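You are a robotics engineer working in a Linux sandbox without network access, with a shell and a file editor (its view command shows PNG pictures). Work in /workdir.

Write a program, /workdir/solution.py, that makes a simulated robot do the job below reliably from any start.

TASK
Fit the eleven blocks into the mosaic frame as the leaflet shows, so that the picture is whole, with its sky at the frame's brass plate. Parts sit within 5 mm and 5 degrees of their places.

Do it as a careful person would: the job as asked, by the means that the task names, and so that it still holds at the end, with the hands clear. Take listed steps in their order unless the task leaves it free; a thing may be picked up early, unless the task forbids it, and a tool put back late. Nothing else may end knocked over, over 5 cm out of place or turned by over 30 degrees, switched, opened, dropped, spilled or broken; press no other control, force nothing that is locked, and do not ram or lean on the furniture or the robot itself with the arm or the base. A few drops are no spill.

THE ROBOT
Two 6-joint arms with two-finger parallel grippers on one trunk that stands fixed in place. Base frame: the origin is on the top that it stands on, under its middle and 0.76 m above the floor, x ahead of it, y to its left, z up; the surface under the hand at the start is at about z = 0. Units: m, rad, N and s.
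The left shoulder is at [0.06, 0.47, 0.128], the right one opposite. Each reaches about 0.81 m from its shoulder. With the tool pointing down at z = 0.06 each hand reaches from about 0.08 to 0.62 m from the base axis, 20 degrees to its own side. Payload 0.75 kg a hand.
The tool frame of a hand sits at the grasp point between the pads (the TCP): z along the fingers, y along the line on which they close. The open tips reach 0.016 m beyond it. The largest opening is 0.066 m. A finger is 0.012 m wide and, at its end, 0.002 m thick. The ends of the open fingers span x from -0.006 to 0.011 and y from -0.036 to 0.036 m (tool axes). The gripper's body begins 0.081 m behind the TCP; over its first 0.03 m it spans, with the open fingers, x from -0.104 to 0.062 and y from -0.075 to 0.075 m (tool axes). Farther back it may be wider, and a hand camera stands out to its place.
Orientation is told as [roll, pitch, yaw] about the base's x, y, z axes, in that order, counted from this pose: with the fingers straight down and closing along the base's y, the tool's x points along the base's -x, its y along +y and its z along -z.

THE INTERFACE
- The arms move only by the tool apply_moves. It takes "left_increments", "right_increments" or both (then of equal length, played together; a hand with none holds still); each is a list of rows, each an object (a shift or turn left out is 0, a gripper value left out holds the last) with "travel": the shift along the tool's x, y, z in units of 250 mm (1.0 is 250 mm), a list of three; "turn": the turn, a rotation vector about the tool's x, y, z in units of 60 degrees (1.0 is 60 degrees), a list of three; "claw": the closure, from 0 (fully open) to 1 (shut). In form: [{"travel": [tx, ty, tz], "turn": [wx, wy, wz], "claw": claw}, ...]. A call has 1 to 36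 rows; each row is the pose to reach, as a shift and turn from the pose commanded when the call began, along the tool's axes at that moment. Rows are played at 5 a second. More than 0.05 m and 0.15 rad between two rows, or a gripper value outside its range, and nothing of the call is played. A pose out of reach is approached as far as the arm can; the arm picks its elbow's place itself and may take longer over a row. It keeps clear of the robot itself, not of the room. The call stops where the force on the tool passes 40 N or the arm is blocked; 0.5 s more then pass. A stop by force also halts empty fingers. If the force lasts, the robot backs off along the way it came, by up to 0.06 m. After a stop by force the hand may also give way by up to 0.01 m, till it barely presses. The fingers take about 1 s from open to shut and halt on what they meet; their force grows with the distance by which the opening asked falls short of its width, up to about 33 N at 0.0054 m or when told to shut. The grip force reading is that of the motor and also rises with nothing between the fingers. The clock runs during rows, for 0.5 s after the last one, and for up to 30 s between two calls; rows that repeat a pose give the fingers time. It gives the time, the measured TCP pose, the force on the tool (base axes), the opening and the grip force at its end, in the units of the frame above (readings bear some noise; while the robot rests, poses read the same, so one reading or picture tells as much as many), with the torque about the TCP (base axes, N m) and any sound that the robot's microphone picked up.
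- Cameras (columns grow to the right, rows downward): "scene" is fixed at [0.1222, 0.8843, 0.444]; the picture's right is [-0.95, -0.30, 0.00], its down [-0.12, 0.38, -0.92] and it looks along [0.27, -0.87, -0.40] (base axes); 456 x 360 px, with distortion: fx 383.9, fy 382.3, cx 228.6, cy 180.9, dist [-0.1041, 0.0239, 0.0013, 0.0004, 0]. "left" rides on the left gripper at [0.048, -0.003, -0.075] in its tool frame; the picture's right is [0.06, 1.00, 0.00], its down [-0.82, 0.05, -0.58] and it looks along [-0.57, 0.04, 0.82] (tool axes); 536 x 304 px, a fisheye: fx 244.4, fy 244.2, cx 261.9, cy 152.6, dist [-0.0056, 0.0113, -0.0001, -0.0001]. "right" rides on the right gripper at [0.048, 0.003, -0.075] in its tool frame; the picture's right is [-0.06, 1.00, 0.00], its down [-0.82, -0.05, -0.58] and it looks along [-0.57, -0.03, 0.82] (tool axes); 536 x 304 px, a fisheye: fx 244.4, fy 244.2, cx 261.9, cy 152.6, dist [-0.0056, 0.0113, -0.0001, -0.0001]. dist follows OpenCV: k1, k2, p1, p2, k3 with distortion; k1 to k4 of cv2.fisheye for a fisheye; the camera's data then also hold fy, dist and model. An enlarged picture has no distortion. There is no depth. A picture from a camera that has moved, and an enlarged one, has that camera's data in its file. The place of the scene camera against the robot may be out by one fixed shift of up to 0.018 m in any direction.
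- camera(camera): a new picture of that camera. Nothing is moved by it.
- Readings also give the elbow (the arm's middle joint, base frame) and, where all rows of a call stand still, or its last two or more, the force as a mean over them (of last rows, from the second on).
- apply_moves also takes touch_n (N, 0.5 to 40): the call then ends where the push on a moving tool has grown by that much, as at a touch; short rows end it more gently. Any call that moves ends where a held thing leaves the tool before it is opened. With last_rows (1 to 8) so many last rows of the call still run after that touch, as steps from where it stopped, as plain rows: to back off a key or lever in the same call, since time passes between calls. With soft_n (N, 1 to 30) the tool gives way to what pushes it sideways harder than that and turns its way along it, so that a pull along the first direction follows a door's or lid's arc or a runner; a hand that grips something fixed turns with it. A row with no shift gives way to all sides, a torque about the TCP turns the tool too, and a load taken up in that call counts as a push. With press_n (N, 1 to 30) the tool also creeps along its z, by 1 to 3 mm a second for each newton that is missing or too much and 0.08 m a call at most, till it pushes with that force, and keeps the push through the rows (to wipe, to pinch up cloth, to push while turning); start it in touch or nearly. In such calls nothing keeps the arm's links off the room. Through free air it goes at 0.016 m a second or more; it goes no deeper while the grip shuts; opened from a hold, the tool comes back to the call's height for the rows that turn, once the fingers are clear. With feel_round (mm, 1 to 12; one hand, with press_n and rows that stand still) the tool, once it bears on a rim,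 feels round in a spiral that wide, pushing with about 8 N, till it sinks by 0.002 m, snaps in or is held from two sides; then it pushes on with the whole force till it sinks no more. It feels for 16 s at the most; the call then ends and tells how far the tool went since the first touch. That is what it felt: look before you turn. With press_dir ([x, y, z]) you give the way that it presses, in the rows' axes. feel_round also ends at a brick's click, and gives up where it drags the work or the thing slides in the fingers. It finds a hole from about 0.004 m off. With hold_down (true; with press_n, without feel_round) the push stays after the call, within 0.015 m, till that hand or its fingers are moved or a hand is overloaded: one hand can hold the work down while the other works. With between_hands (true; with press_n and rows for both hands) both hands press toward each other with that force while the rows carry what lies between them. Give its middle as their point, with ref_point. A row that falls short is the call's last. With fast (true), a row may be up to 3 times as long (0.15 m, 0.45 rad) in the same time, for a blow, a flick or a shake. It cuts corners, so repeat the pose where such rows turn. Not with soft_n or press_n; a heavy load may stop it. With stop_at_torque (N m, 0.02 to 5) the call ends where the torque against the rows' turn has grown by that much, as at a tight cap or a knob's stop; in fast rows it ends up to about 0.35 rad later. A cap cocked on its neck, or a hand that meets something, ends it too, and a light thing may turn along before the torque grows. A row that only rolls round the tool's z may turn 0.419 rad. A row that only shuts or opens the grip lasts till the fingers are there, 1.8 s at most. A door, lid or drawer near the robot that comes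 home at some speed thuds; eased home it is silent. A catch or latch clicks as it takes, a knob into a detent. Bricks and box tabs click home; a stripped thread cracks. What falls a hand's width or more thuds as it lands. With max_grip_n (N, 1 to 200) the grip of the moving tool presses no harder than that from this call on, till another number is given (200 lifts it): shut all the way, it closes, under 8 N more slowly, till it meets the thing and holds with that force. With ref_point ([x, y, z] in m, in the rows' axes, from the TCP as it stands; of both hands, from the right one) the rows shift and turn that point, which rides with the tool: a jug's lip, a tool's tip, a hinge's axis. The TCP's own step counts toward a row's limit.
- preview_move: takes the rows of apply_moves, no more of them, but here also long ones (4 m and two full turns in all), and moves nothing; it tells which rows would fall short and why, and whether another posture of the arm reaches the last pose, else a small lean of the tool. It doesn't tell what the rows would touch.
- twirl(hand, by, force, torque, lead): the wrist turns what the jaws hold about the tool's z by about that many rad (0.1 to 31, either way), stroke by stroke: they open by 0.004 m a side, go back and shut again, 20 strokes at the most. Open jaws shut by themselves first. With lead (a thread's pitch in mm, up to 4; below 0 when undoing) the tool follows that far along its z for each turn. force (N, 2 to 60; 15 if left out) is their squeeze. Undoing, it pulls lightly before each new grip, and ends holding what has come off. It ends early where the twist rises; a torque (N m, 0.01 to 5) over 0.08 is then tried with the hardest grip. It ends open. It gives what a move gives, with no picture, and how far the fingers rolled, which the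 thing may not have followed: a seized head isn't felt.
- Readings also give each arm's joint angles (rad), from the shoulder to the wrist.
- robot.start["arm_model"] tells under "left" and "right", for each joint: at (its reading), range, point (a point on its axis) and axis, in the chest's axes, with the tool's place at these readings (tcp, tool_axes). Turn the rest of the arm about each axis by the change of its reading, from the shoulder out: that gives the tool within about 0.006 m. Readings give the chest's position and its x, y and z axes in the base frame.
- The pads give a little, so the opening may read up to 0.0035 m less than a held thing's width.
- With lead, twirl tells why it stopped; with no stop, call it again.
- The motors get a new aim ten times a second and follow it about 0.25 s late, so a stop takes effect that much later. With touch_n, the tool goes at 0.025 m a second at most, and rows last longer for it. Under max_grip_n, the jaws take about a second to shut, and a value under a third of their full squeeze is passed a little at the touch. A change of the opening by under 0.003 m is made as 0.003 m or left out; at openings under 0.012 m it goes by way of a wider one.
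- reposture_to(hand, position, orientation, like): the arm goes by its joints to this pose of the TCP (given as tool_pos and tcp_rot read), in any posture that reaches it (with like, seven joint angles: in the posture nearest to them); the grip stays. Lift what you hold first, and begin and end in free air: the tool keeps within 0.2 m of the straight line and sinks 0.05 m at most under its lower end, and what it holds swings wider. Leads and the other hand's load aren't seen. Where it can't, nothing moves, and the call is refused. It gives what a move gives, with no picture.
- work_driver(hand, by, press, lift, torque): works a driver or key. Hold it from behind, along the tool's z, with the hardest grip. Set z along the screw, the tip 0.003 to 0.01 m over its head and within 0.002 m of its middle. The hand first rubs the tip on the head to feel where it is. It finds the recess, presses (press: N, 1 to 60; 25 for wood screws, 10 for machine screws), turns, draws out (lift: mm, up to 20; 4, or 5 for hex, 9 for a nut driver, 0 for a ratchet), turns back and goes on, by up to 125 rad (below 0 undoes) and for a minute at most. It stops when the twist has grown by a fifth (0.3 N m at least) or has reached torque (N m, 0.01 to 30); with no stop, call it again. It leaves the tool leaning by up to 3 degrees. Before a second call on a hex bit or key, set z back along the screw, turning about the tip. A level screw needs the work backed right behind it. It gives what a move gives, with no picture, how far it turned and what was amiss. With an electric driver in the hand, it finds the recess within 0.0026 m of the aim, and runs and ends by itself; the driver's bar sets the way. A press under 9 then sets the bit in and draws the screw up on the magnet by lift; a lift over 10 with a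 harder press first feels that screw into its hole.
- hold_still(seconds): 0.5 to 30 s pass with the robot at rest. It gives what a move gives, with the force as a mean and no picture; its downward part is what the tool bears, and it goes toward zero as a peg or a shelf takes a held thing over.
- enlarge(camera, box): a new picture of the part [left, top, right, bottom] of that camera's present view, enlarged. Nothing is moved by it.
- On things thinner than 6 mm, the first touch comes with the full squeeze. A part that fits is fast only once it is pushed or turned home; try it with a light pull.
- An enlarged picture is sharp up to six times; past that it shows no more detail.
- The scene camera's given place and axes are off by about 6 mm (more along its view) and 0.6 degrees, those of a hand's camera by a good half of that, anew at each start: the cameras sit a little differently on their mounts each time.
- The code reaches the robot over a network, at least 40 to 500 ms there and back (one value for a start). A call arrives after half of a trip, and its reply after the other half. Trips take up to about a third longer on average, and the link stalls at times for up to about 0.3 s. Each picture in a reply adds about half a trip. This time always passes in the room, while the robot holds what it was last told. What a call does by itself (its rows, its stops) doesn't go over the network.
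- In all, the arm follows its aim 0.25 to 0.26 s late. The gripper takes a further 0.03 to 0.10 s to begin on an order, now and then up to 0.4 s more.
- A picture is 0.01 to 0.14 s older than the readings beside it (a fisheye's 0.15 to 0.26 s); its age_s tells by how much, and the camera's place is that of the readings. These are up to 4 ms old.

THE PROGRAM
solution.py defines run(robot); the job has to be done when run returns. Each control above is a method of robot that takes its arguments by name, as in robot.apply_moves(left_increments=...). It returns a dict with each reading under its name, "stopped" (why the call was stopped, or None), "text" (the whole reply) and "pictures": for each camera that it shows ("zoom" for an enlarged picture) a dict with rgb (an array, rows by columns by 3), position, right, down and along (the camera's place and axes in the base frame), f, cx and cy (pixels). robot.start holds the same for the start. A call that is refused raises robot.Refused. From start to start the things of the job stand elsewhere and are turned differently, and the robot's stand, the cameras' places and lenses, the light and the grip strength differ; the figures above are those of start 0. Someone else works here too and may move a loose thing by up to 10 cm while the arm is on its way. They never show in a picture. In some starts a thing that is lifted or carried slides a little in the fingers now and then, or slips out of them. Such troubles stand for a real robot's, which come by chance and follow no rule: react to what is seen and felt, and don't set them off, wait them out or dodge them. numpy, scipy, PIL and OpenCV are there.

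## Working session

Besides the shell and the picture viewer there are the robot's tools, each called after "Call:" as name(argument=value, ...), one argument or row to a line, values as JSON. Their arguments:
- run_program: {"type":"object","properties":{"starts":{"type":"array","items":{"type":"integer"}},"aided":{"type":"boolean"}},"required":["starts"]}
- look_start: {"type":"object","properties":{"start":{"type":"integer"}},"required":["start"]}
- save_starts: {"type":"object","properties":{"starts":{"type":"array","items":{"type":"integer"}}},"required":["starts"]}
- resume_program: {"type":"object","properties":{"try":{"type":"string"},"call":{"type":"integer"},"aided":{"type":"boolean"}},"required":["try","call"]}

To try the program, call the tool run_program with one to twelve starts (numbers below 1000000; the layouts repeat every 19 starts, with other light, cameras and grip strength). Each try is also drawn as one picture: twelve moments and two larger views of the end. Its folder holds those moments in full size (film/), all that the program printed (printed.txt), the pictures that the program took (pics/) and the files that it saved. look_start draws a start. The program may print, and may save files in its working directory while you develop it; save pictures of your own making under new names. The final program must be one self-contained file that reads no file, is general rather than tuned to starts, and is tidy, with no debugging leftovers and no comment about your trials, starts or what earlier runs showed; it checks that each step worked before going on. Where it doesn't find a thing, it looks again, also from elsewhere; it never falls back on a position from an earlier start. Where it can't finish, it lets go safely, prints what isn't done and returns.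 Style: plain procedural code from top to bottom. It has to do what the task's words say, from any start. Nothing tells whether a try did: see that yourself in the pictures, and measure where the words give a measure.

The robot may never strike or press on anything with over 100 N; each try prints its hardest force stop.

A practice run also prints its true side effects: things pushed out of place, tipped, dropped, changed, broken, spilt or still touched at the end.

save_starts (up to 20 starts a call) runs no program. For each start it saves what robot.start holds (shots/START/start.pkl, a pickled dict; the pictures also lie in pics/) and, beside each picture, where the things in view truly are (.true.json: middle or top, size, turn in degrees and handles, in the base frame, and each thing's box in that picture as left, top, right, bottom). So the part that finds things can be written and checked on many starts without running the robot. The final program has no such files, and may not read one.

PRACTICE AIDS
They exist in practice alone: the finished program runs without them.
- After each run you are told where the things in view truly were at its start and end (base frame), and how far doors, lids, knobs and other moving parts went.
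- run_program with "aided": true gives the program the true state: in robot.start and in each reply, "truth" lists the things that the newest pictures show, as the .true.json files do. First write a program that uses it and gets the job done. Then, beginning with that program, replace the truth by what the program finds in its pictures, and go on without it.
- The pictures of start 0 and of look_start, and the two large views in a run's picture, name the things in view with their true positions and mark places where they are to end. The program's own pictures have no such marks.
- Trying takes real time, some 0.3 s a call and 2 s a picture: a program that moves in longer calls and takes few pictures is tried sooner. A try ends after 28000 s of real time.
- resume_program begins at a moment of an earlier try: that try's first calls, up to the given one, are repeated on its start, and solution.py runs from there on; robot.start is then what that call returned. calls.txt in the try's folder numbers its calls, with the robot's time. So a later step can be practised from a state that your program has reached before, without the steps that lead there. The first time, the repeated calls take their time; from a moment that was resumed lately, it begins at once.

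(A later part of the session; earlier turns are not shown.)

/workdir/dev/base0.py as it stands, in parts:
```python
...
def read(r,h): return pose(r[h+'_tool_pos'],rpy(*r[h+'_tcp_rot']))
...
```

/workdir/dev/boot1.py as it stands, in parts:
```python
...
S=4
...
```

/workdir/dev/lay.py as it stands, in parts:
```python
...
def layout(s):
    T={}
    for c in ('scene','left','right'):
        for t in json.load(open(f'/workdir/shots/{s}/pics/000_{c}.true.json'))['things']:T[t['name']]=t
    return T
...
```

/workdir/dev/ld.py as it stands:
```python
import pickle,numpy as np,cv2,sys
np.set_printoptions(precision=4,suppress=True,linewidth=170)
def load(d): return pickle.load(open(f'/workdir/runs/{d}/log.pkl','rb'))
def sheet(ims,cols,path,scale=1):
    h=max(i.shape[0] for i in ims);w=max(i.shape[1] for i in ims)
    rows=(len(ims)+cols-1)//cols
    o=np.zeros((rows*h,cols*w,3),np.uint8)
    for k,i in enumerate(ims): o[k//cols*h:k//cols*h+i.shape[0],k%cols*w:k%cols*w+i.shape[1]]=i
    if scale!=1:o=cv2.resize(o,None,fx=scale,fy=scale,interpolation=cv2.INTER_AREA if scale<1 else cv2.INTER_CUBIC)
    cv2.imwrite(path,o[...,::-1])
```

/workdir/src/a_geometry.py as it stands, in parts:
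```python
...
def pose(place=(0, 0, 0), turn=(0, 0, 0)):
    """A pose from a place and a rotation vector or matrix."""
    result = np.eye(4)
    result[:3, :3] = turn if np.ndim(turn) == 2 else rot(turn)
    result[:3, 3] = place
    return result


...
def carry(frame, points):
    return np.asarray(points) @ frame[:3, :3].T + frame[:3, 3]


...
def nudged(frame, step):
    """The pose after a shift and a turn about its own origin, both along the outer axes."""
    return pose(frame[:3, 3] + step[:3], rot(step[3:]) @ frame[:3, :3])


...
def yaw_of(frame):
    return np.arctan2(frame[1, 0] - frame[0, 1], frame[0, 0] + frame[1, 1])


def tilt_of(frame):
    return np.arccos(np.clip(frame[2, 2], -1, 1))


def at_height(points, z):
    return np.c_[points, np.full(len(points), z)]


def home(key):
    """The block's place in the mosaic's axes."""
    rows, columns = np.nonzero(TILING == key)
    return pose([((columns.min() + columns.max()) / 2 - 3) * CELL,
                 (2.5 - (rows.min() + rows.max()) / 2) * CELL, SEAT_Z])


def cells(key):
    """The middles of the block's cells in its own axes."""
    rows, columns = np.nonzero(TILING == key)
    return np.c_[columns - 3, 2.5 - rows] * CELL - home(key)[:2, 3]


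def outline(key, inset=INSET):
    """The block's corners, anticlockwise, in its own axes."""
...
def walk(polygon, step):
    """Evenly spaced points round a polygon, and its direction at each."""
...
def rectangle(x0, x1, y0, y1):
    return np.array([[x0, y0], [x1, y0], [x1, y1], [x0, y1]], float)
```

```bash
cd /workdir/src; cat > b_models.py <<'E'
# ---------------------------------------------------------------- what things look like

WOOD, SIDE, CLOTH = (205, 165, 110), (110, 82, 48), (150, 172, 160)
FLOOR, RIM, WALL, BRASS = (195, 155, 100), (105, 68, 50), (70, 42, 22), (160, 120, 30)
PRINT, BORDER, FOOT, PLATE = range(4)
RASTER = 6  # pixels per millimetre


def disc(x, y, radius):
    angles = np.linspace(0, 2 * np.pi, 72, endpoint=False)
    return np.c_[x + radius * np.cos(angles), y + radius * np.sin(angles)]


def strip(x0, y0, x1, y1, half, pointed=False):
    """A bar between two points, or a leaf if it is pointed."""
    t = np.linspace(0, 1, 21)[:, None]
    way = np.array([x1 - x0, y1 - y0])
    side = half * np.array([way[1], -way[0]]) / np.hypot(*way)
    if pointed:
        side = side * np.sin(np.pi * (0.0001 + 0.9998 * t) ** 0.84)
    spine = [x0, y0] + t * way
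    return np.vstack([spine + side, (spine - side)[::-1]])


def hill(level, swell, crest, period):
    x = np.linspace(0, 196, 99)
    return np.vstack([np.c_[x, level - swell * np.cos(2 * np.pi * (x - crest) / period)], [[196, 168], [0, 168]]])


def flower(x, y, spread, petal, eye, count, colour, eye_colour):
    petals = [(disc(x + spread * np.sin(a), y - spread * np.cos(a), petal), colour)
              for a in np.arange(count) * 2 * np.pi / count]
    return petals + [(disc(x, y, spread), colour), (disc(x, y, eye), eye_colour)]


def picture_shapes():
    """The leaflet's picture as coloured polygons, in millimetres from its top left corner."""
    yellow, orange, white, pink, dark = (240, 205, 50), (230, 145, 25), (238, 235, 225), (225, 110, 160), (35, 90, 42)
    shapes = [(hill(117.6, 0, 0, 1), (180, 205, 228)), (hill(120.96, 5.87, 97.9, 151.1), (140, 180, 85)),
              (hill(144.43, 4.21, 27.7, 108.6), (75, 145, 65))]
    shapes += [(strip(29.38, 38.57, 29.38 + 31.72 * np.cos(a), 38.57 + 31.72 * np.sin(a), 3.09, True), yellow)
               for a in np.arange(12) * np.pi / 6] + [(disc(29.38, 38.57, 14.74), orange)]
    branch = (84.3, 17.45, 121.41, 26.86, 160.55, 28.54, 196, 16.94)
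    shapes += [(strip(*branch[i:i + 4], 1.2), (105, 70, 40)) for i in (0, 2, 4)]
    shapes += [(strip(*leaf, 5.57, True), (45, 120, 50)) for leaf in (
        (86.02, 17.69, 60.91, 15.43), (107.71, 23.61, 89.69, 41.5), (123.63, 26.87, 114.58, 2.74),
        (156.84, 28.45, 143.97, 6.48), (176.41, 23.65, 182.94, 48.14))]
    for i, (x, y) in enumerate((
            (151.81, 50.21), (160.43, 39.39), (142.22, 43.35), (164.59, 52.47), (170.02, 69.84), (145.03, 68.22),
            (136.58, 59.26), (154.8, 62.22), (131.1, 71.28), (158.67, 73.42), (146.29, 81.18))):
        shapes += [(disc(x, y, 6.5), (140, 25, 45) if i in (0, 1, 10) else (205, 30, 35)),
                   (disc(x - 2.13, y - 2.17, 1.47), (240, 160, 145))]
    shapes += [(strip(70.54, 92, 74.53, 126.18, 1.5), dark), (strip(74.53, 126.18, 68.59, 168, 1.5), dark),
               (strip(71.37, 151.04, 37.51, 131.56, 8.6, True), dark),
               (strip(72.7, 142.71, 108.11, 126.34, 8.6, True), dark)]
    shapes += flower(70.56, 89.03, 18.26, 11.76, 8.94, 5, (45, 70, 165), yellow)
    shapes += flower(19.62, 117.73, 7.36, 4.73, 3.64, 5, pink, white)
    shapes += flower(174.45, 127.71, 7.36, 4.73, 3.64, 5, pink, white)
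    shapes += flower(133.19, 141.11, 8.52, 5.58, 4.14, 6, white, orange)
    return shapes + [(rectangle(*band), (150, 35, 45)) for band in (
        (-5, 5.75, -5, 175), (190.4, 200, -5, 175), (-5, 200, -5, 5.75), (-5, 200, 162.35, 175))]


def paint(shapes):
    v = np.arange(168 * RASTER) / RASTER
    sky = np.stack([np.interp(v, [0, 60, 118], c) for c in ((110, 180, 220), (160, 200, 222), (210, 220, 210))], -1)
    image = np.repeat(sky[:, None], 196 * RASTER, 1).astype(np.uint8)
    for polygon, colour in shapes:
        cv2.fillPoly(image, [np.int32(polygon * RASTER * 16)], colour, cv2.LINE_8, 4)
    return image.astype(np.float32)


def printed(image, points):
    """The picture's colour at points in the mosaic's axes."""
    u, v = points[..., 0] / MM + 98, 84 - points[..., 1] / MM
    return image[np.clip(v * RASTER + 0.5, 0, image.shape[0] - 1).astype(int),
                 np.clip(u * RASTER + 0.5, 0, image.shape[1] - 1).astype(int)]


def edges(points, ways, left, right, group, facing=(-99, 99), grain=(0, 1)):
    """Edge points, one to a row, with the step of colour from their left to their right.

    An edge counts only while the wall on its right faces the camera by the given
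    slopes, and while the search compares colours the given distances apart.
    """
    left, right = np.asarray(left, float), np.asarray(right, float)
    step = (right - left) / ((right + left) / 2 + 40)
    step = step / (np.linalg.norm(step, axis=-1, keepdims=True) + 1e-9)
    columns = (points, ways, step, [group], facing, grain)
    return np.hstack([np.broadcast_to(c, (len(points), np.shape(c)[-1])) for c in columns])


def ring(polygon, z, step, *args, **kwargs):
    points, ways = walk(polygon, step)
    return edges(at_height(points, z), at_height(ways, 0), *args, **kwargs)


def block_edges(image, shapes):
    """For each block, the edges of its print, of its top's border and of its foot."""
    points, ways = (np.vstack(part) for part in zip(*(walk(polygon, 1.0) for polygon, _ in shapes)))
    points, ways = (points - [98, 84]) * [MM, -MM], ways * [1, -1]
    right = ways[:, ::-1] * [MM, -MM]
    inner, outer = printed(image, points - 0.35 * right), printed(image, points + 0.35 * right)
    clean = np.abs(inner - outer).sum(1) > 60
    for along in (-0.5 * MM, 0, 0.5 * MM):
        clean &= np.abs(printed(image, points - right + along * ways) - inner).sum(1) < 15
        clean &= np.abs(printed(image, points + right + along * ways) - outer).sum(1) < 15
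    models = {}
    for key in NAMES:
        middle, body = home(key)[:2, 3], np.float32(outline(key, 2 * MM) / MM)
        own = [i for i in np.nonzero(clean)[0]
               if cv2.pointPolygonTest(body, tuple((points[i] - middle) / MM), False) > 0]
        parts = [edges(at_height(points[own] - middle, 0), at_height(ways[own], 0), inner[own], outer[own], PRINT)]
        fine = 1.05 * MM
        for inset, beyond, facing, grain in ((1.07, WOOD, (-99, 99), (0, fine)), (0.8, SIDE, (0.1, 99), (fine, 1)),
                                             (0.7, CLOTH, (-99, 0.1), (fine, 1))):
            border, border_ways = walk(outline(key, inset * MM), MM)
            within = printed(image, border + middle + border_ways[:, ::-1] * [-MM, MM])
            parts.append(edges(at_height(border, 0), at_height(border_ways, 0), within, beyond, BORDER, facing, grain))
        models[key] = np.vstack(parts + [ring(outline(key), -THICK, 2 * MM, SIDE, CLOTH, FOOT, (0.15, 99))])
    return models


def frame_edges():
    """The frame's edges in the mosaic's axes."""
    def box(x, y):
        return rectangle(-x, x, -y, y) * MM
    outside, step = (170, 165, 130), 2 * MM
    parts = [ring(box(112.5, 98.4), RIM_Z, step, RIM, outside, BORDER, (-99, -0.02)),
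             ring(box(112.5, 98.5), RIM_Z, step, RIM, WALL, BORDER, (0.1, 99), (0, 2 * MM)),
             ring(box(98.3, 84.5), RIM_Z, step, FLOOR, RIM, BORDER, (0.03, 99)),
             ring(box(98.75, 84.75), RIM_Z, step, WALL, RIM, BORDER, (-99, -0.1), (0, 2 * MM)),
             ring(box(98.1, 84.05), FLOOR_Z, step, FLOOR, WALL, FOOT, (-99, -0.1)),
             ring(box(112.5, 98.4), FLOOR_Z - 8 * MM, step, WALL, outside, FOOT, (0.1, 99), (2 * MM, 1))]
    return np.vstack(parts + [ring(rectangle(x, x + 40.9, 87.8, 96) * MM, RIM_Z + 0.5 * MM, step, BRASS, RIM, PLATE)
                              for x in (-50, 9.1)])


def finger_edges(width):
    """The fingers' outline in the tool's axes."""
    parts = []
    for side in (1, -1):
        for start, end in (((7.6, -0.1, 16.4), (-0.3, -0.1, 16.5)), ((-2, 0.1, 14.5), (-10.25, 2.4, -8.5)),
                           ((13.64, 12.84, -8.6), (8.84, 2.28, 15.4))):
            points = (np.linspace(start, end, 24) * MM + [0, width / 2, 0]) * [1, side, 1]
            way = (points[-1] - points[0]) * side
            parts.append(edges(points, way / np.linalg.norm(way), (40, 40, 40), (170, 150, 120), BORDER))
    return np.vstack(parts)


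def finger_hulls(width):
    """Points round each finger in the tool's axes."""
    corners = np.array([(x, y, z) for z, xs, ys in ((16.5, (-1.3, 8.7), (0, 2)), (-30, (-18, 19), (3, 22)),
                                                    (-50, (-24, 27), (4, 28))) for x in xs for y in ys]) * MM
    return [(corners + [0, width / 2, 0]) * [1, side, 1] for side in (1, -1)]


SHAPES = picture_shapes()
PICTURE = paint(SHAPES)
EDGES = dict(block_edges(PICTURE, SHAPES), frame=frame_edges())
CELLS = {key: cells(key) for key in NAMES}


E
cat > c_vision.py <<'E'
# ---------------------------------------------------------------- finding things in a picture

FREE = np.array([0.02, 0.02, 0.02, 0.3, 0.3, 0.3])
FIXED = np.full(6, 1e-6)


def new_view(picture, camera):
    image = picture["rgb"].astype(np.float32)
    return SimpleNamespace(image=image, blurred={0: image}, f=picture["f"], camera=camera,
                           centre=np.array([picture["cx"], picture["cy"]]),
                           hidden=np.zeros(image.shape[:2], np.uint8))


def project(view, seen):
    """Pixels of points given in the camera's axes."""
    return seen[..., :2] / np.maximum(seen[..., 2:], 0.005) * view.f + view.centre


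def hide_fingers(view, mount, width):
    for hull in finger_hulls(width):
        cv2.fillPoly(view.hidden, [cv2.convexHull(np.int32(project(view, carry(inv(mount), hull))))], 1)
    view.hidden = cv2.dilate(view.hidden, np.ones((7, 7), np.uint8))


def in_sight(view, pixels):
    height, width = view.hidden.shape
    u, v = np.clip(pixels[..., 0], 0, width - 1).astype(int), np.clip(pixels[..., 1], 0, height - 1).astype(int)
    return (u > 3) & (v > 3) & (u < width - 4) & (v < height - 4) & (view.hidden[v, u] == 0)


def behind(eye, points, key, place):
    """Which of the points the block hides from the eye."""
    eye, points = carry(inv(place), eye), carry(inv(place), points)
    hidden = np.zeros(len(points), bool)
    for z in (0, -0.008, -0.016):
        spots = eye[:2] + (points[:, :2] - eye[:2]) * ((z - eye[2]) / (points[:, 2:] - eye[2] - 1e-9))
        inside = (np.abs(spots[:, None] - CELLS[key]).max(2) < CELL / 2 + 0.5 * MM).any(1)
        hidden |= inside & (points[:, 2] < z - 0.003)
    return hidden


def match_edges(view, camera, place, model, reach, others):
    """Look across each visible edge of the model, up to reach pixels, for its step of colour."""
    relative = inv(camera) @ place
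    span = max(2.0, reach / 3)
    model = model[::int(np.clip(reach / 3, 1, 3))]
    points, ways = model[:, :3], model[:, 3:6]
    seen, sight = carry(relative, points), inv(relative)[:3, 3] - points
    facing = (sight[:, 0] * ways[:, 1] - sight[:, 1] * ways[:, 0]) / (sight[:, 2] + 1e-9)
    pixels = project(view, seen)
    along = project(view, carry(relative, points + 1e-4 * ways)) - pixels
    along /= np.linalg.norm(along, axis=1, keepdims=True) + 1e-12
    grain = np.maximum(span * seen[:, 2] / view.f, 1e-5)
    due = (facing > model[:, 10]) & (facing <= model[:, 11]) & (grain > model[:, 12]) & (grain <= model[:, 13])
    use = np.nonzero(due & (seen[:, 2] > 0.02) & in_sight(view, pixels))[0]
    for key, other in others.items():
        use = use[~behind(camera[:3, 3], carry(place, points[use]), key, other)]
    found = SimpleNamespace(points=points[use], group=model[use, 9], share=len(use) / max(due.sum(), 1),
                            across=along[use, ::-1] * [-1, 1], target=pixels[use], good=np.zeros(len(use), bool))
    if len(use):
        blur = int(reach / 7)
        if blur not in view.blurred:
            view.blurred[blur] = cv2.GaussianBlur(view.image, (0, 0), blur)
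        count = int(np.ceil(4 * reach / span))
        offsets = np.arange(-count - 3, count + 4) * span / 4
        line = found.target[:, None] + found.across[:, None] * offsets[:, None]
        profile = sum(cv2.remap(view.blurred[blur], np.float32(line + k * along[use, None]), None, cv2.INTER_LINEAR,
                                borderMode=cv2.BORDER_REPLICATE) for k in (-0.8, 0.8)) / 2
        change = (profile[:, 4:] - profile[:, :-4]) / ((profile[:, 4:] + profile[:, :-4]) / 2 + 40)
        wanted = (change * model[use, None, 6:9]).sum(2)
        merit = (wanted - 0.5 * np.sqrt(np.maximum((change ** 2).sum(2) - wanted ** 2, 0)))[:, 1:-1]
        merit[(wanted[:, 1:-1] < wanted[:, 2:]) | (wanted[:, 1:-1] < wanted[:, :-2])] = 0
        offsets, rows = offsets[3:-3], np.arange(len(use))
        best = np.argmax(merit * (1 - 0.5 * (offsets / reach) ** 2), 1)
        before, peak, after = (wanted[rows, best + k] for k in range(3))
        between = np.clip((after - before) / np.maximum(2 * peak - before - after, 1e-6), -1, 1)
        found.target = found.target + found.across * (offsets[best] + between * span / 8)[:, None]
        found.good = merit[rows, best] > 0.04
    return found


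def misfit(view, camera, place, found):
    """Each edge point's distance from its match in pixels, and its gradient by the point's place."""
    seen = carry(inv(camera) @ place, found.points)
    error = ((found.target - project(view, seen)) * found.across).sum(1)
    slope = np.c_[found.across, -(found.across * seen[:, :2]).sum(1) / seen[:, 2]] * view.f / seen[:, 2:]
    return error, slope @ camera[:3, :3].T


def fit(view, places, slacks, reaches, camera_slack=FIXED, models=EDGES, covers=()):
    """Move the things and the camera, each within its slack, till the edges lie on the picture's.

    Gives the camera, the places and for each thing its support (the part of its
    visible edges that was found) and share (the part that is visible).
    """
    keys, camera, places, start = list(places), view.camera, dict(places), dict(places)
    stiffness = np.concatenate([camera_slack] + [slacks[key] for key in keys]) ** -2.0
    for reach in reaches:
        blocks = dict(covers, **{key: places[key] for key in keys if key in NAMES})
        matches = {key: match_edges(view, camera, places[key], models[key], reach,
                                    {k: blocks[k] for k in blocks if k != key}) for key in keys}
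        for scale in (reach / 2, reach / 3, reach / 4):
            normal = np.diag(stiffness)
            pull = stiffness * np.concatenate([gap(camera, view.camera)] + [gap(places[k], start[k]) for k in keys])
            for i, key in enumerate(keys):
                found = matches[key]
                error, slope = misfit(view, camera, places[key], found)
                points = carry(places[key], found.points)
                jacobian = np.c_[-slope, -np.cross(points - camera[:3, 3], slope),
                                 slope, np.cross(points - places[key][:3, 3], slope)]
                weight = found.good * np.array([1, 0.6, 0.3, 0.6])[found.group.astype(int)]
                weight = weight / (1 + (error / scale) ** 2) ** 2 / (reach / 2) ** 2
                index = np.r_[0:6, 6 * i + 6:6 * i + 12]
                normal[np.ix_(index, index)] += jacobian.T @ (jacobian * weight[:, None])
                pull[index] += jacobian.T @ (error * weight)
            steps = np.linalg.solve(normal, pull).reshape(-1, 6)
            camera = nudged(camera, steps[0])
            places = {key: nudged(places[key], step) for key, step in zip(keys, steps[1:])}
    result = SimpleNamespace(camera=camera, places=places, support={}, share={}, groups={},
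                             spread=np.sqrt(np.diag(np.linalg.inv(normal))).reshape(-1, 6))
    for key, found in matches.items():
        hit = found.good & (np.abs(misfit(view, camera, places[key], found)[0]) < max(0.8, reaches[-1] / 4))
        result.groups[key] = [hit[found.group == g].sum() / (np.sum(found.group == g) + 4) for g in range(4)]
        result.support[key] = np.mean(result.groups[key][PRINT if key in NAMES else BORDER:BORDER + 1])
        result.share[key] = found.share
    return result


def colour_features(image):
    """Logarithms of colour ratios and, counting less, of brightness."""
    mix = np.float32([[1, -1, 0], [0.5, 0.5, -1], [0.2, 0.2, 0.2]])
    return np.log(np.float32(image) + 30) @ mix.T


def edge_features(features):
    """The direction of the edges, without regard to which side is the brighter."""
    gx, gy = cv2.Sobel(features, -1, 1, 0) / 8, cv2.Sobel(features, -1, 0, 1) / 8
    xx, yy, xy = (gx * gx).sum(2), (gy * gy).sum(2), (gx * gy).sum(2)
    return np.dstack([xx - yy, 2 * xy]) / (xx + yy + 0.03 ** 2)[..., None]


def top_view(view, middle, size, grain):
    """The picture as seen from straight above on the level of middle, and where it is known."""
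    axis = np.arange(-size, size, grain / 2) + grain / 4
    grid = np.dstack([*np.meshgrid(axis + middle[0], axis + middle[1]), np.full((len(axis),) * 2, middle[2])])
    pixels = project(view, carry(inv(view.camera), grid))
    image = cv2.remap(cv2.GaussianBlur(view.image, (0, 0), 0.8), np.float32(pixels), None, cv2.INTER_LINEAR,
                      borderMode=cv2.BORDER_REPLICATE)
    known = in_sight(view, pixels)
    if known.any():
        image[~known] = np.median(image[known], 0)
    image = cv2.resize(image, (len(axis) // 2,) * 2, interpolation=cv2.INTER_AREA)
    return colour_features(cv2.GaussianBlur(image, (0, 0), 0.7)), known[::2, ::2][:len(image), :len(image)]


def template(key, yaw, grain):
    """A turned thing from above: its colours, its mask and its outline."""
    half = np.linalg.norm(EDGES[key][:, :2], axis=1).max() // grain + 2
    axis = (np.arange(3 * (2 * half + 1)) - 3 * half - 1) * grain / 3
    points = np.dstack(np.meshgrid(axis, axis)) @ rot([0, 0, yaw])[:2, :2]
    if key == "frame":
        beyond = (np.abs(points) - [98.5 * MM, 84.5 * MM]).max(2)
        inside, image = beyond < 14 * MM, np.float32(np.where(beyond[..., None] < 0, FLOOR, RIM))
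    else:
        inside = (np.abs(points[:, :, None] - CELLS[key]).max(3) <= CELL / 2).any(2)
        image = printed(PICTURE, points + home(key)[:2, 3])
    image, inside = (cv2.GaussianBlur(np.float32(a), (0, 0), 2.2)[1::3, 1::3] for a in (image, inside))
    return colour_features(image), np.float32(inside > 0.8), edge_features(np.dstack([inside, inside]) * 0.25)


def guesses(view, key, middle, size, count):
    """The likeliest level places of a thing within a square round middle."""
    grain = (5 if key == "frame" else 2.5) * MM
    features, known = top_view(view, middle, size, grain)
    lines = edge_features(features)
    yaws = np.arange(36) * np.pi / 18
    scores = []
    for yaw in yaws:
        colours, mask, rim = template(key, yaw, grain)
        def spread(image, kernel):
            return cv2.filter2D(image, -1, kernel, borderType=cv2.BORDER_REPLICATE)
        mask /= mask.sum()
        mean = (colours * mask[..., None]).sum((0, 1))
        colours = colours - mean
        means = spread(features, mask)
        variance = np.maximum(spread((features ** 2).sum(2), mask) - (means ** 2).sum(2), 0)
        own = ((colours ** 2).sum(2) * mask).sum()
        shared = sum(spread(features[..., c], colours[..., c] * mask) for c in range(3))
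        outlined = sum(spread(lines[..., c], rim[..., c]) for c in range(2)) / np.linalg.norm(rim, axis=2).sum()
        scores.append(shared / np.sqrt(own * (variance + 0.15 * own)) + 0.7 * outlined
                      - 0.6 * np.linalg.norm(means - mean, axis=2))
    scores = np.where(known, scores, -9)
    places = []
    for _ in range(count):
        turn, row, column = np.unravel_index(np.argmax(scores), scores.shape)
        places.append(pose(middle + np.r_[(np.array([column, row]) + 0.5) * grain - size, 0], [0, 0, yaws[turn]]))
        scores[np.arange(turn - 2, turn + 3) % 36, max(row - 3, 0):row + 4, max(column - 3, 0):column + 4] = -9
    return places


def track_block(view, key, place, slack=FREE, reach=0.007, covers=()):
    """Fit a block, from a place that may be off by about reach; gives its place and support."""
    pixels = reach * view.f / max(carry(inv(view.camera), place[:3, 3])[2], 0.05)
    reaches = np.r_[np.geomspace(max(pixels, 4), 3, 5), 2.5]
    result = fit(view, {key: place}, {key: slack}, reaches, covers=covers)
    return result.places[key], result.support[key] * min(1, result.share[key] / 0.5)


def find_block(view, key, middle, size, count=6):
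    """The block's best place round middle, with its support."""
    best = (None, 0)
    starts = guesses(view, key, middle, size, count)
    leans = [(0, 0, 0)] + [(0.35 * np.cos(a), 0.35 * np.sin(a), 0) for a in np.arange(4) * np.pi / 2]
    for lean in leans:
        for start in starts:
            place, support = track_block(view, key, start @ pose(turn=lean))
            if support > best[1] and 0.005 < place[2, 3] < 0.08 and tilt_of(place) < 0.9:
                best = (place, support)
            if best[1] > 0.75:
                return best
    return best


E
cd ../dev; cat > lib.py <<'E'
import pickle,time,sys,os,glob
for _f in sorted(glob.glob('/workdir/src/[a-d]_*.py')): exec(compile(open(_f).read(),_f,'exec'))
from ld import load,sheet
def campose(p): return pose(p['position'],np.array([p['right'],p['down'],p['along']]).T)
def readpose(r,h): return pose(r[h+'_tool_pos'],Rotation.from_euler('xyz',r[h+'_tcp_rot']).as_matrix()@np.diag([-1.,1,-1]))
def draw(im,view,key,place,col,camera=None):
    camera=view.camera if camera is None else camera
    if key in NAMES: cv2.polylines(im,[np.int32(project(view,carry(inv(camera)@place,at_height(outline(key),0)))*16)],True,col,1,cv2.LINE_AA,4)
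    else:
        for x,y in ((98.5,84.5),(112.5,98.5)):
            for a in project(view,carry(inv(camera)@place,at_height(walk(rectangle(-x,x,-y,y)*MM,.004)[0],RIM_Z))):cv2.circle(im,tuple(np.int32(np.clip(a,-9,999))),1,col,-1)
E
cat > t1.py <<'E'
from lib import *
from lay import layout
ims=[];t0=time.time()
for s in map(int,sys.argv[1:]):
    L=load(f'008_start{s}');S=L[0]['r'];TR=layout(s)
    fx,fy=TR['mosaic frame']['centre'][:2]
    for e in L:
        if e.get('name') not in('near','far'):continue
        h=e['hand'];p=e['r']['pictures']['zoom'];v=new_view(p,campose(p));mount=inv(readpose(S,h))@campose(S['pictures'][h]);hide_fingers(v,mount,.066)
        im=p['rgb'].copy();im[v.hidden>0]//=2;mid=np.array([.3,fy+(.32 if h=='left' else -.32),.027]);out=[]
        for k,n in NAMES.items():
            t=TR.get(n+' mosaic block')
            if not t or (t['centre'][1]>fy)!=(h=='left'):continue
            W=pose(np.array(t['centre'])+[0,0,.01],[0,0,np.radians(t['yaw'])])
            share=in_sight(v,project(v,carry(inv(v.camera)@W,EDGES[k][:,:3]))).mean()
            G=guesses(v,k,mid,.23,8)
            ok=lambda g:np.linalg.norm(g[:2,3]-W[:2,3])<.035 and abs(np.sin((yaw_of(g)-yaw_of(W))/2))<.2
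            R=[track_block(v,k,g) for g in G]
            rank=[i for i,g in enumerate(G) if ok(g)]
            good=max([r[1] for r in R if ok(r[0])]+[0]);bad=max([r[1] for r in R if not ok(r[0])]+[0])
            out.append(f"{k} t{t['tilt']} v{share:.1f} r{rank[0] if rank else '-'} {good:.2f}/{bad:.2f}")
            b=max(R,key=lambda r:r[1])
            if b[1]>.45:draw(im,v,k,b[0],(255,0,255) if ok(b[0]) else (255,255,0))
        print(s,h,e['name'],' | '.join(out),round(time.time()-t0));ims.append(im)
sheet(ims,4,f'../v/t{sys.argv[1]}.png',.8)
E
export OMP_NUM_THREADS=1; (python3 t1.py 1 3 6 > /tmp/o1 2>&1 &  python3 t1.py 8 12 14 >/tmp/o2 2>&1; wait); cat /tmp/o1 /tmp/o2
```

```text
1 right near S t9 v1.0 r0 0.94/0.45 | h t0 v1.0 r0 0.91/0.50 | m t33 v1.0 r- 0.00/0.43 | c t0 v1.0 r0 0.80/0.29 | k t0 v0.9 r0 0.84/0.32 | P t0 v0.8 r0 0.87/0.23 5
1 right far S t9 v0.4 r0 0.30/0.22 | h t0 v1.0 r0 0.90/0.46 | m t33 v1.0 r- 0.00/0.42 | c t0 v0.5 r0 0.73/0.32 | k t0 v0.8 r0 0.85/0.34 | P t0 v0.9 r0 0.85/0.20 10
1 left near T t0 v0.3 r- 0.00/0.41 | N t0 v1.0 r0 0.68/0.17 | Z t0 v1.0 r0 0.78/0.42 | L t0 v1.0 r0 0.71/0.39 | B t0 v1.0 r0 0.79/0.32 14
1 left far T t0 v0.9 r0 0.83/0.43 | N t0 v0.6 r0 0.78/0.16 | Z t0 v0.4 r0 0.72/0.36 | L t0 v0.5 r0 0.74/0.45 | B t0 v1.0 r0 0.74/0.29 18
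3 right near S t0 v1.0 r0 0.93/0.42 | h t0 v1.0 r- 0.00/0.54 | m t0 v1.0 r0 0.91/0.45 | c t12 v1.0 r0 0.80/0.27 | k t0 v1.0 r0 0.93/0.34 | P t0 v0.7 r2 0.90/0.31 23
3 right far S t0 v0.3 r- 0.00/0.27 | h t0 v1.0 r0 0.91/0.52 | m t0 v1.0 r0 0.92/0.39 | c t12 v0.0 r- 0.00/0.31 | k t0 v0.5 r0 0.84/0.28 | P t0 v0.7 r0 0.83/0.29 29
3 left near T t0 v0.5 r- 0.00/0.44 | N t0 v1.0 r0 0.76/0.21 | Z t0 v0.9 r0 0.82/0.33 | L t14 v0.9 r0 0.96/0.47 | B t0 v1.0 r0 0.92/0.26 33
3 left far T t0 v0.8 r0 0.87/0.41 | N t0 v0.8 r0 0.89/0.18 | Z t0 v0.7 r0 0.85/0.34 | L t14 v0.7 r0 0.92/0.32 | B t0 v1.0 r0 0.88/0.30 38
6 right near S t14 v1.0 r0 0.86/0.40 | h t26 v0.3 r- 0.00/0.52 | m t0 v1.0 r0 0.82/0.45 | c t19 v1.0 r0 0.69/0.22 | k t0 v1.0 r0 0.68/0.28 | P t0 v0.4 r0 0.72/0.20 43
6 right far S t14 v0.0 r- 0.00/0.30 | h t26 v1.0 r- 0.61/0.46 | m t0 v1.0 r0 0.79/0.39 | c t19 v0.0 r- 0.00/0.24 | k t0 v0.3 r0 0.79/0.28 | P t0 v1.0 r0 0.79/0.16 48
6 left near T t0 v0.4 r- 0.00/0.42 | N t0 v1.0 r0 0.80/0.19 | Z t0 v0.9 r0 0.79/0.35 | L t8 v1.0 r0 0.87/0.40 | B t0 v1.0 r0 0.85/0.29 53
6 left far T t0 v1.0 r0 0.84/0.40 | N t0 v0.8 r0 0.88/0.18 | Z t0 v0.7 r0 0.96/0.26 | L t8 v0.4 r- 0.00/0.42 | B t0 v1.0 r0 0.87/0.31 58
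8 right near S t11 v1.0 r0 0.83/0.43 | h t0 v0.6 r2 0.86/0.48 | m t0 v1.0 r0 0.86/0.39 | c t0 v1.0 r0 0.72/0.26 | k t0 v1.0 r0 0.77/0.35 | P t0 v0.5 r- 0.00/0.28 5
8 right far S t11 v0.0 r- 0.00/0.25 | h t0 v1.0 r0 0.85/0.45 | m t0 v1.0 r0 0.83/0.43 | c t0 v0.0 r- 0.00/0.26 | k t0 v0.2 r- 0.00/0.28 | P t0 v1.0 r0 0.85/0.15 10
8 left near T t0 v0.3 r- 0.00/0.37 | N t0 v1.0 r0 0.63/0.16 | Z t0 v1.0 r0 0.75/0.32 | L t7 v1.0 r0 0.87/0.45 | B t0 v1.0 r0 0.67/0.25 14
8 left far T t0 v1.0 r0 0.67/0.49 | N t0 v0.0 r- 0.00/0.23 | Z t0 v0.2 r- 0.00/0.29 | L t7 v0.3 r- 0.00/0.44 | B t0 v1.0 r0 0.62/0.34 18
12 right near S t8 v1.0 r0 0.88/0.41 | h t22 v0.1 r- 0.00/0.49 | m t0 v1.0 r0 0.82/0.40 | c t0 v1.0 r0 0.70/0.19 | k t0 v1.0 r0 0.79/0.31 | P t0 v0.5 r- 0.00/0.18 24
12 right far S t8 v0.2 r- 0.00/0.25 | h t22 v1.0 r- 0.71/0.46 | m t0 v1.0 r0 0.74/0.38 | c t0 v0.8 r0 0.77/0.21 | k t0 v0.4 r- 0.00/0.28 | P t0 v1.0 r0 0.82/0.15 29
12 left near T t0 v0.3 r- 0.00/0.37 | N t0 v1.0 r0 0.61/0.16 | Z t0 v0.9 r0 0.66/0.29 | L t0 v1.0 r0 0.65/0.27 | B t0 v1.0 r0 0.65/0.31 33
12 left far T t0 v0.8 r0 0.58/0.35 | N t0 v0.8 r0 0.68/0.17 | Z t0 v0.7 r0 0.69/0.22 | L t0 v0.6 r4 0.83/0.22 | B t0 v1.0 r0 0.56/0.23 38
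14 right near S t11 v1.0 r0 0.57/0.38 | h t0 v0.9 r0 0.70/0.46 | m t5 v1.0 r0 0.74/0.39 | c t0 v1.0 r0 0.66/0.21 | k t0 v1.0 r0 0.63/0.31 | P t0 v0.6 r0 0.82/0.25 43
14 right far S t11 v0.1 r- 0.00/0.31 | h t0 v1.0 r0 0.74/0.41 | m t5 v1.0 r0 0.75/0.42 | c t0 v0.6 r0 0.65/0.23 | k t0 v0.8 r0 0.65/0.30 | P t0 v0.9 r0 0.72/0.14 49
14 left near T t0 v0.2 r- 0.00/0.41 | N t0 v1.0 r0 0.73/0.24 | Z t0 v1.0 r1 0.74/0.31 | L t0 v0.9 r0 0.87/0.36 | B t0 v1.0 r2 0.74/0.29 53
14 left far T t0 v1.0 r1 0.74/0.41 | N t0 v1.0 r0 0.76/0.24 | Z t0 v0.5 r- 0.00/0.29 | L t0 v0.8 r0 0.85/0.30 | B t0 v1.0 r2 0.66/0.24 58
```

```bash
cd /workdir/src; python3 - <<'E'
s=open('c_vision.py').read()
a=s.index('def track_block');b=s.index('def find_block')
s=s[:a]+'''def likeness(view, camera, key, place, covers):
    """How well the colours on the block's top agree with its part of the picture, up to 1."""
    spots = (CELLS[key][:, None] + np.mgrid[-12:13:2, -12:13:2].reshape(2, -1).T * MM).reshape(-1, 2)
    points = carry(place, at_height(spots, 0))
    pixels = project(view, carry(inv(camera), points))
    use = in_sight(view, pixels)
    for other in covers:
        use &= ~behind(camera[:3, 3], points, other, covers[other])
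    if use.sum() < 50:
        return 0
    seen = colour_features(cv2.remap(view.image, np.float32(pixels[None, use]), None, cv2.INTER_LINEAR)[0])
    known = colour_features(printed(PICTURE, spots[use] + home(key)[:2, 3]))
    cast = np.linalg.norm(seen.mean(0) - known.mean(0))
    seen, known = seen - seen.mean(0), known - known.mean(0)
    return (seen * known).sum() / np.sqrt((seen ** 2).sum() * (known ** 2).sum() + 1e-6) - max(cast - 0.3, 0)


def track_block(view, key, place, slack=FREE, reach=0.007, covers={}):
    """Fit a block from a place that may be off by about reach; gives its place and a score up to 1."""
    pixels = reach * view.f / max(carry(inv(view.camera), place[:3, 3])[2], 0.05)
    reaches = np.r_[np.geomspace(max(pixels, 4), 3, 5), 2.5]
    result = fit(view, {key: place}, {key: slack}, reaches, covers=covers)
    place = result.places[key]
    score = result.support[key] * max(likeness(view, view.camera, key, place, covers), 0) ** 2
    return place, score * min(1, result.share[key] / 0.6)


'''+s[b:]
s=s.replace("if best[1] > 0.75:","if best[1] > 0.6:").replace("covers=()):\n    \"\"\"Move","covers={}):\n    \"\"\"Move")
open('c_vision.py','w').write(s)
E
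cd ../dev; sed -i 's/R=\[track_block(v,k,g) for g in G\]/R=[track_block(v,k,g@pose(turn=l)) for g in G[:6] for l in ((0,0,0),(.35,0,0),(0,.35,0),(-.35,0,0),(0,-.35,0))]/; s/; *$//' t1.py; sed -i 's/out.append(f"{k}/if share>.55 or bad>.25:out.append(f"{k}/' t1.py
export OMP_NUM_THREADS=1; (python3 t1.py 1 3 6 > /tmp/o1 2>&1 &  python3 t1.py 8 12 14 >/tmp/o2 2>&1; wait); cat /tmp/o1 /tmp/o2
```

```text
1 right near S t9 v1.0 r0 0.85/0.22 | h t0 v1.0 r0 0.78/0.17 | m t33 v1.0 r- 0.00/0.08 | c t0 v1.0 r0 0.52/0.15 | k t0 v0.9 r0 0.66/0.08 | P t0 v0.8 r0 0.78/0.08 7
1 right far h t0 v1.0 r0 0.80/0.26 | m t33 v1.0 r- 0.00/0.15 | k t0 v0.8 r0 0.79/0.17 | P t0 v0.9 r0 0.67/0.07 15
1 left near N t0 v1.0 r0 0.58/0.08 | Z t0 v1.0 r0 0.72/0.05 | L t0 v1.0 r0 0.41/0.11 | B t0 v1.0 r0 0.69/0.10 22
1 left far T t0 v0.9 r0 0.75/0.15 | N t0 v0.6 r0 0.71/0.06 | B t0 v1.0 r0 0.67/0.04 29
3 right near S t0 v1.0 r0 0.85/0.24 | h t0 v1.0 r- 0.00/0.20 | m t0 v1.0 r0 0.78/0.09 | c t12 v1.0 r0 0.69/0.09 | k t0 v1.0 r0 0.86/0.09 | P t0 v0.7 r2 0.78/0.13 36
3 right far h t0 v1.0 r0 0.81/0.21 | m t0 v1.0 r0 0.82/0.07 | P t0 v0.7 r0 0.65/0.07 44
3 left near N t0 v1.0 r0 0.68/0.10 | Z t0 v0.9 r0 0.76/0.05 | L t14 v0.9 r0 0.86/0.16 | B t0 v1.0 r0 0.84/0.01 50
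3 left far T t0 v0.8 r0 0.82/0.16 | N t0 v0.8 r0 0.83/0.09 | Z t0 v0.7 r0 0.68/0.05 | L t14 v0.7 r0 0.86/0.05 | B t0 v1.0 r0 0.83/0.13 57
6 right near S t14 v1.0 r0 0.80/0.21 | m t0 v1.0 r0 0.60/0.10 | c t19 v1.0 r0 0.60/0.07 | k t0 v1.0 r0 0.61/0.05 64
6 right far h t26 v1.0 r- 0.34/0.15 | m t0 v1.0 r0 0.64/0.05 | P t0 v1.0 r0 0.69/0.07 71
6 left near N t0 v1.0 r0 0.71/0.09 | Z t0 v0.9 r0 0.73/0.06 | L t8 v1.0 r0 0.73/0.01 | B t0 v1.0 r0 0.78/0.05 77
6 left far T t0 v1.0 r0 0.80/0.15 | N t0 v0.8 r0 0.83/0.09 | Z t0 v0.7 r0 0.80/0.05 | B t0 v1.0 r0 0.82/0.05 84
8 right near S t11 v1.0 r0 0.74/0.22 | h t0 v0.6 r2 0.64/0.20 | m t0 v1.0 r0 0.73/0.09 | c t0 v1.0 r0 0.54/0.03 | k t0 v1.0 r0 0.71/0.08 7
8 right far h t0 v1.0 r0 0.71/0.15 | m t0 v1.0 r0 0.74/0.07 | P t0 v1.0 r0 0.79/0.07 15
8 left near N t0 v1.0 r0 0.52/0.07 | Z t0 v1.0 r0 0.66/0.05 | L t7 v1.0 r0 0.77/0.09 | B t0 v1.0 r0 0.59/0.09 22
8 left far T t0 v1.0 r0 0.64/0.26 | B t0 v1.0 r0 0.57/0.07 29
12 right near S t8 v1.0 r0 0.77/0.23 | h t22 v0.1 r- 0.00/0.28 | m t0 v1.0 r0 0.60/0.08 | c t0 v1.0 r0 0.59/0.05 | k t0 v1.0 r0 0.73/0.10 36
12 right far h t22 v1.0 r- 0.50/0.21 | m t0 v1.0 r0 0.58/0.04 | c t0 v0.8 r0 0.58/0.10 | P t0 v1.0 r0 0.75/0.05 44
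12 left near N t0 v1.0 r0 0.48/0.08 | Z t0 v0.9 r0 0.52/0.05 | L t0 v1.0 r0 0.20/0.03 | B t0 v1.0 r0 0.54/0.08 50
12 left far T t0 v0.8 r0 0.44/0.14 | N t0 v0.8 r0 0.60/0.08 | Z t0 v0.7 r0 0.64/0.05 | L t0 v0.6 r4 0.38/0.04 | B t0 v1.0 r0 0.45/0.09 57
14 right near S t11 v1.0 r0 0.51/0.19 | h t0 v0.9 r0 0.57/0.17 | m t5 v1.0 r0 0.42/0.09 | c t0 v1.0 r0 0.52/0.09 | k t0 v1.0 r0 0.56/0.06 | P t0 v0.6 r0 0.65/0.06 64
14 right far h t0 v1.0 r0 0.64/0.15 | m t5 v1.0 r0 0.42/0.17 | c t0 v0.6 r0 0.58/0.08 | k t0 v0.8 r0 0.62/0.10 | P t0 v0.9 r0 0.63/0.05 71
14 left near N t0 v1.0 r0 0.66/0.08 | Z t0 v1.0 r1 0.65/0.10 | L t0 v0.9 r0 0.74/0.20 | B t0 v1.0 r2 0.64/0.16 78
14 left far T t0 v1.0 r1 0.70/0.25 | N t0 v1.0 r0 0.69/0.10 | L t0 v0.8 r0 0.78/0.02 | B t0 v1.0 r2 0.59/0.15 85
```

```bash
cd /workdir/dev; cat > t2.py <<'E'
from lib import *
from lay import layout
rows=[]
for s in map(int,sys.argv[1:]):
    L=load(f'008_start{s}');S=L[0]['r'];TR=layout(s)
    fx,fy=TR['mosaic frame']['centre'][:2]
    for i,e in enumerate(L):
        if e.get('name') not in('near','far'):continue
        h=e['hand'];p=e['r']['pictures']['zoom'];v=new_view(p,campose(p));mount=inv(readpose(S,h))@campose(S['pictures'][h]);hide_fingers(v,mount,.066)
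        mid=np.array([.3,fy+(.32 if h=='left' else -.32),.027])
        for k,n in NAMES.items():
            t=TR.get(n+' mosaic block')
            if not t:continue
            W=pose(np.array(t['centre'])+[0,0,.01],[0,0,np.radians(t['yaw'])])
            ok=lambda g:np.linalg.norm(g[:2,3]-W[:2,3])<.035 and abs(np.sin((yaw_of(g)-yaw_of(W))/2))<.2
            R=[track_block(v,k,g@pose(turn=l)) for g in guesses(v,k,mid,.23,5) for l in ((0,0,0),(.35,0,0),(0,.35,0),(-.35,0,0),(0,-.35,0))]
            good=sorted([r for r in R if ok(r[0])],key=lambda r:-r[1])[:1];bad=sorted([r for r in R if not ok(r[0])],key=lambda r:-r[1])[:3]
            rows+=[(s,i,k,True,r[0]) for r in good]+[(s,i,k,False,r[0]) for r in bad]
pickle.dump(rows,open(f't2_{sys.argv[1]}.pkl','wb'))
E
export OMP_NUM_THREADS=1; (python3 t2.py 1 3 6 > /tmp/o1 2>&1 &  python3 t2.py 8 12 14 >/tmp/o2 2>&1; wait); cat /tmp/o1 /tmp/o2
cat > t3.py <<'E'
from lib import *
rows=pickle.load(open('t2_1.pkl','rb'))+pickle.load(open('t2_8.pkl','rb'));V={};LL={};out=[]
for s,i,k,ok,P in rows:
    if s not in LL:LL={s:load(f'008_start{s}')}
    if (s,i) not in V:
        L=LL[s];e=L[i];S=L[0]['r'];h=e['hand'];p=e['r']['pictures']['zoom'];v=new_view(p,campose(p));hide_fingers(v,inv(readpose(S,h))@campose(S['pictures'][h]),.066);V={(s,i):v}
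    v=V[s,i];r=fit(v,{k:P},{k:FREE},[2.5]);out.append((ok,k,s,i,*r.groups[k][:3],r.share[k],likeness(v,v.camera,k,P,{}),P[2,3],tilt_of(P)))
A=np.array([o[4:] for o in out]);ok=np.array([o[0] for o in out]);vis=A[:,3]>.6
im=np.full((500,1500,3),255,np.uint8)
for a,o in zip(A[vis],ok[vis]):
    for j,(x,y) in enumerate(((0,1),(0,4),(1,4))):cv2.circle(im,(int(j*500+a[x]*480+10),int(490-max(a[y],0)*480)),3,(0,160,0) if o else (255,0,0),-1)
sheet([im],1,'../v/a.png')
sc=np.sqrt(A[:,0]*A[:,1])*np.maximum(A[:,4],0)
for j in np.argsort(-sc*(~ok&vis))[:8]:print(out[j][:4],A[j].round(2),sc[j].round(2))
for j in np.argsort(sc+9*~(ok&vis))[:8]:print(out[j][:4],A[j].round(2),sc[j].round(2))
E
python3 t3.py
```

```text
(False, 'h', 12, 6) [0.57 0.42 0.64 1.   0.74 0.02 0.39] 0.36
(False, 'T', 8, 25) [0.44 0.53 0.   0.72 0.73 0.02 0.67] 0.35
(False, 'T', 8, 25) [0.44 0.5  0.02 0.73 0.72 0.01 0.34] 0.34
(False, 'T', 8, 25) [0.44 0.48 0.   0.7  0.73 0.02 0.73] 0.33
(False, 'h', 3, 6) [0.42 0.66 0.   1.   0.63 0.03 0.08] 0.33
(False, 'h', 12, 4) [0.54 0.31 0.04 1.   0.79 0.04 0.31] 0.32
(False, 'h', 12, 4) [0.53 0.31 0.03 1.   0.79 0.03 0.29] 0.32
(False, 'T', 14, 25) [0.56 0.29 0.06 1.   0.78 0.02 0.18] 0.32
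(True, 'L', 1, 25) [0.82 0.69 0.14 0.8  0.46 0.03 0.01] 0.35
(True, 'L', 12, 23) [0.7  0.59 0.14 1.   0.56 0.02 0.11] 0.36
(True, 'B', 12, 25) [0.9  0.21 0.61 1.   0.91 0.03 0.04] 0.4
(True, 'h', 6, 6) [0.76 0.47 0.76 1.   0.73 0.05 0.38] 0.44
(True, 'T', 12, 25) [0.39 0.76 0.71 0.87 0.87 0.02 0.04] 0.47
(True, 'B', 8, 25) [0.97 0.26 0.87 1.   0.95 0.02 0.03] 0.48
(True, 'S', 14, 4) [0.78 0.36 0.16 1.   0.94 0.02 0.18] 0.5
(True, 'k', 14, 4) [0.93 0.33 0.85 1.   0.93 0.02 0.02] 0.51
```

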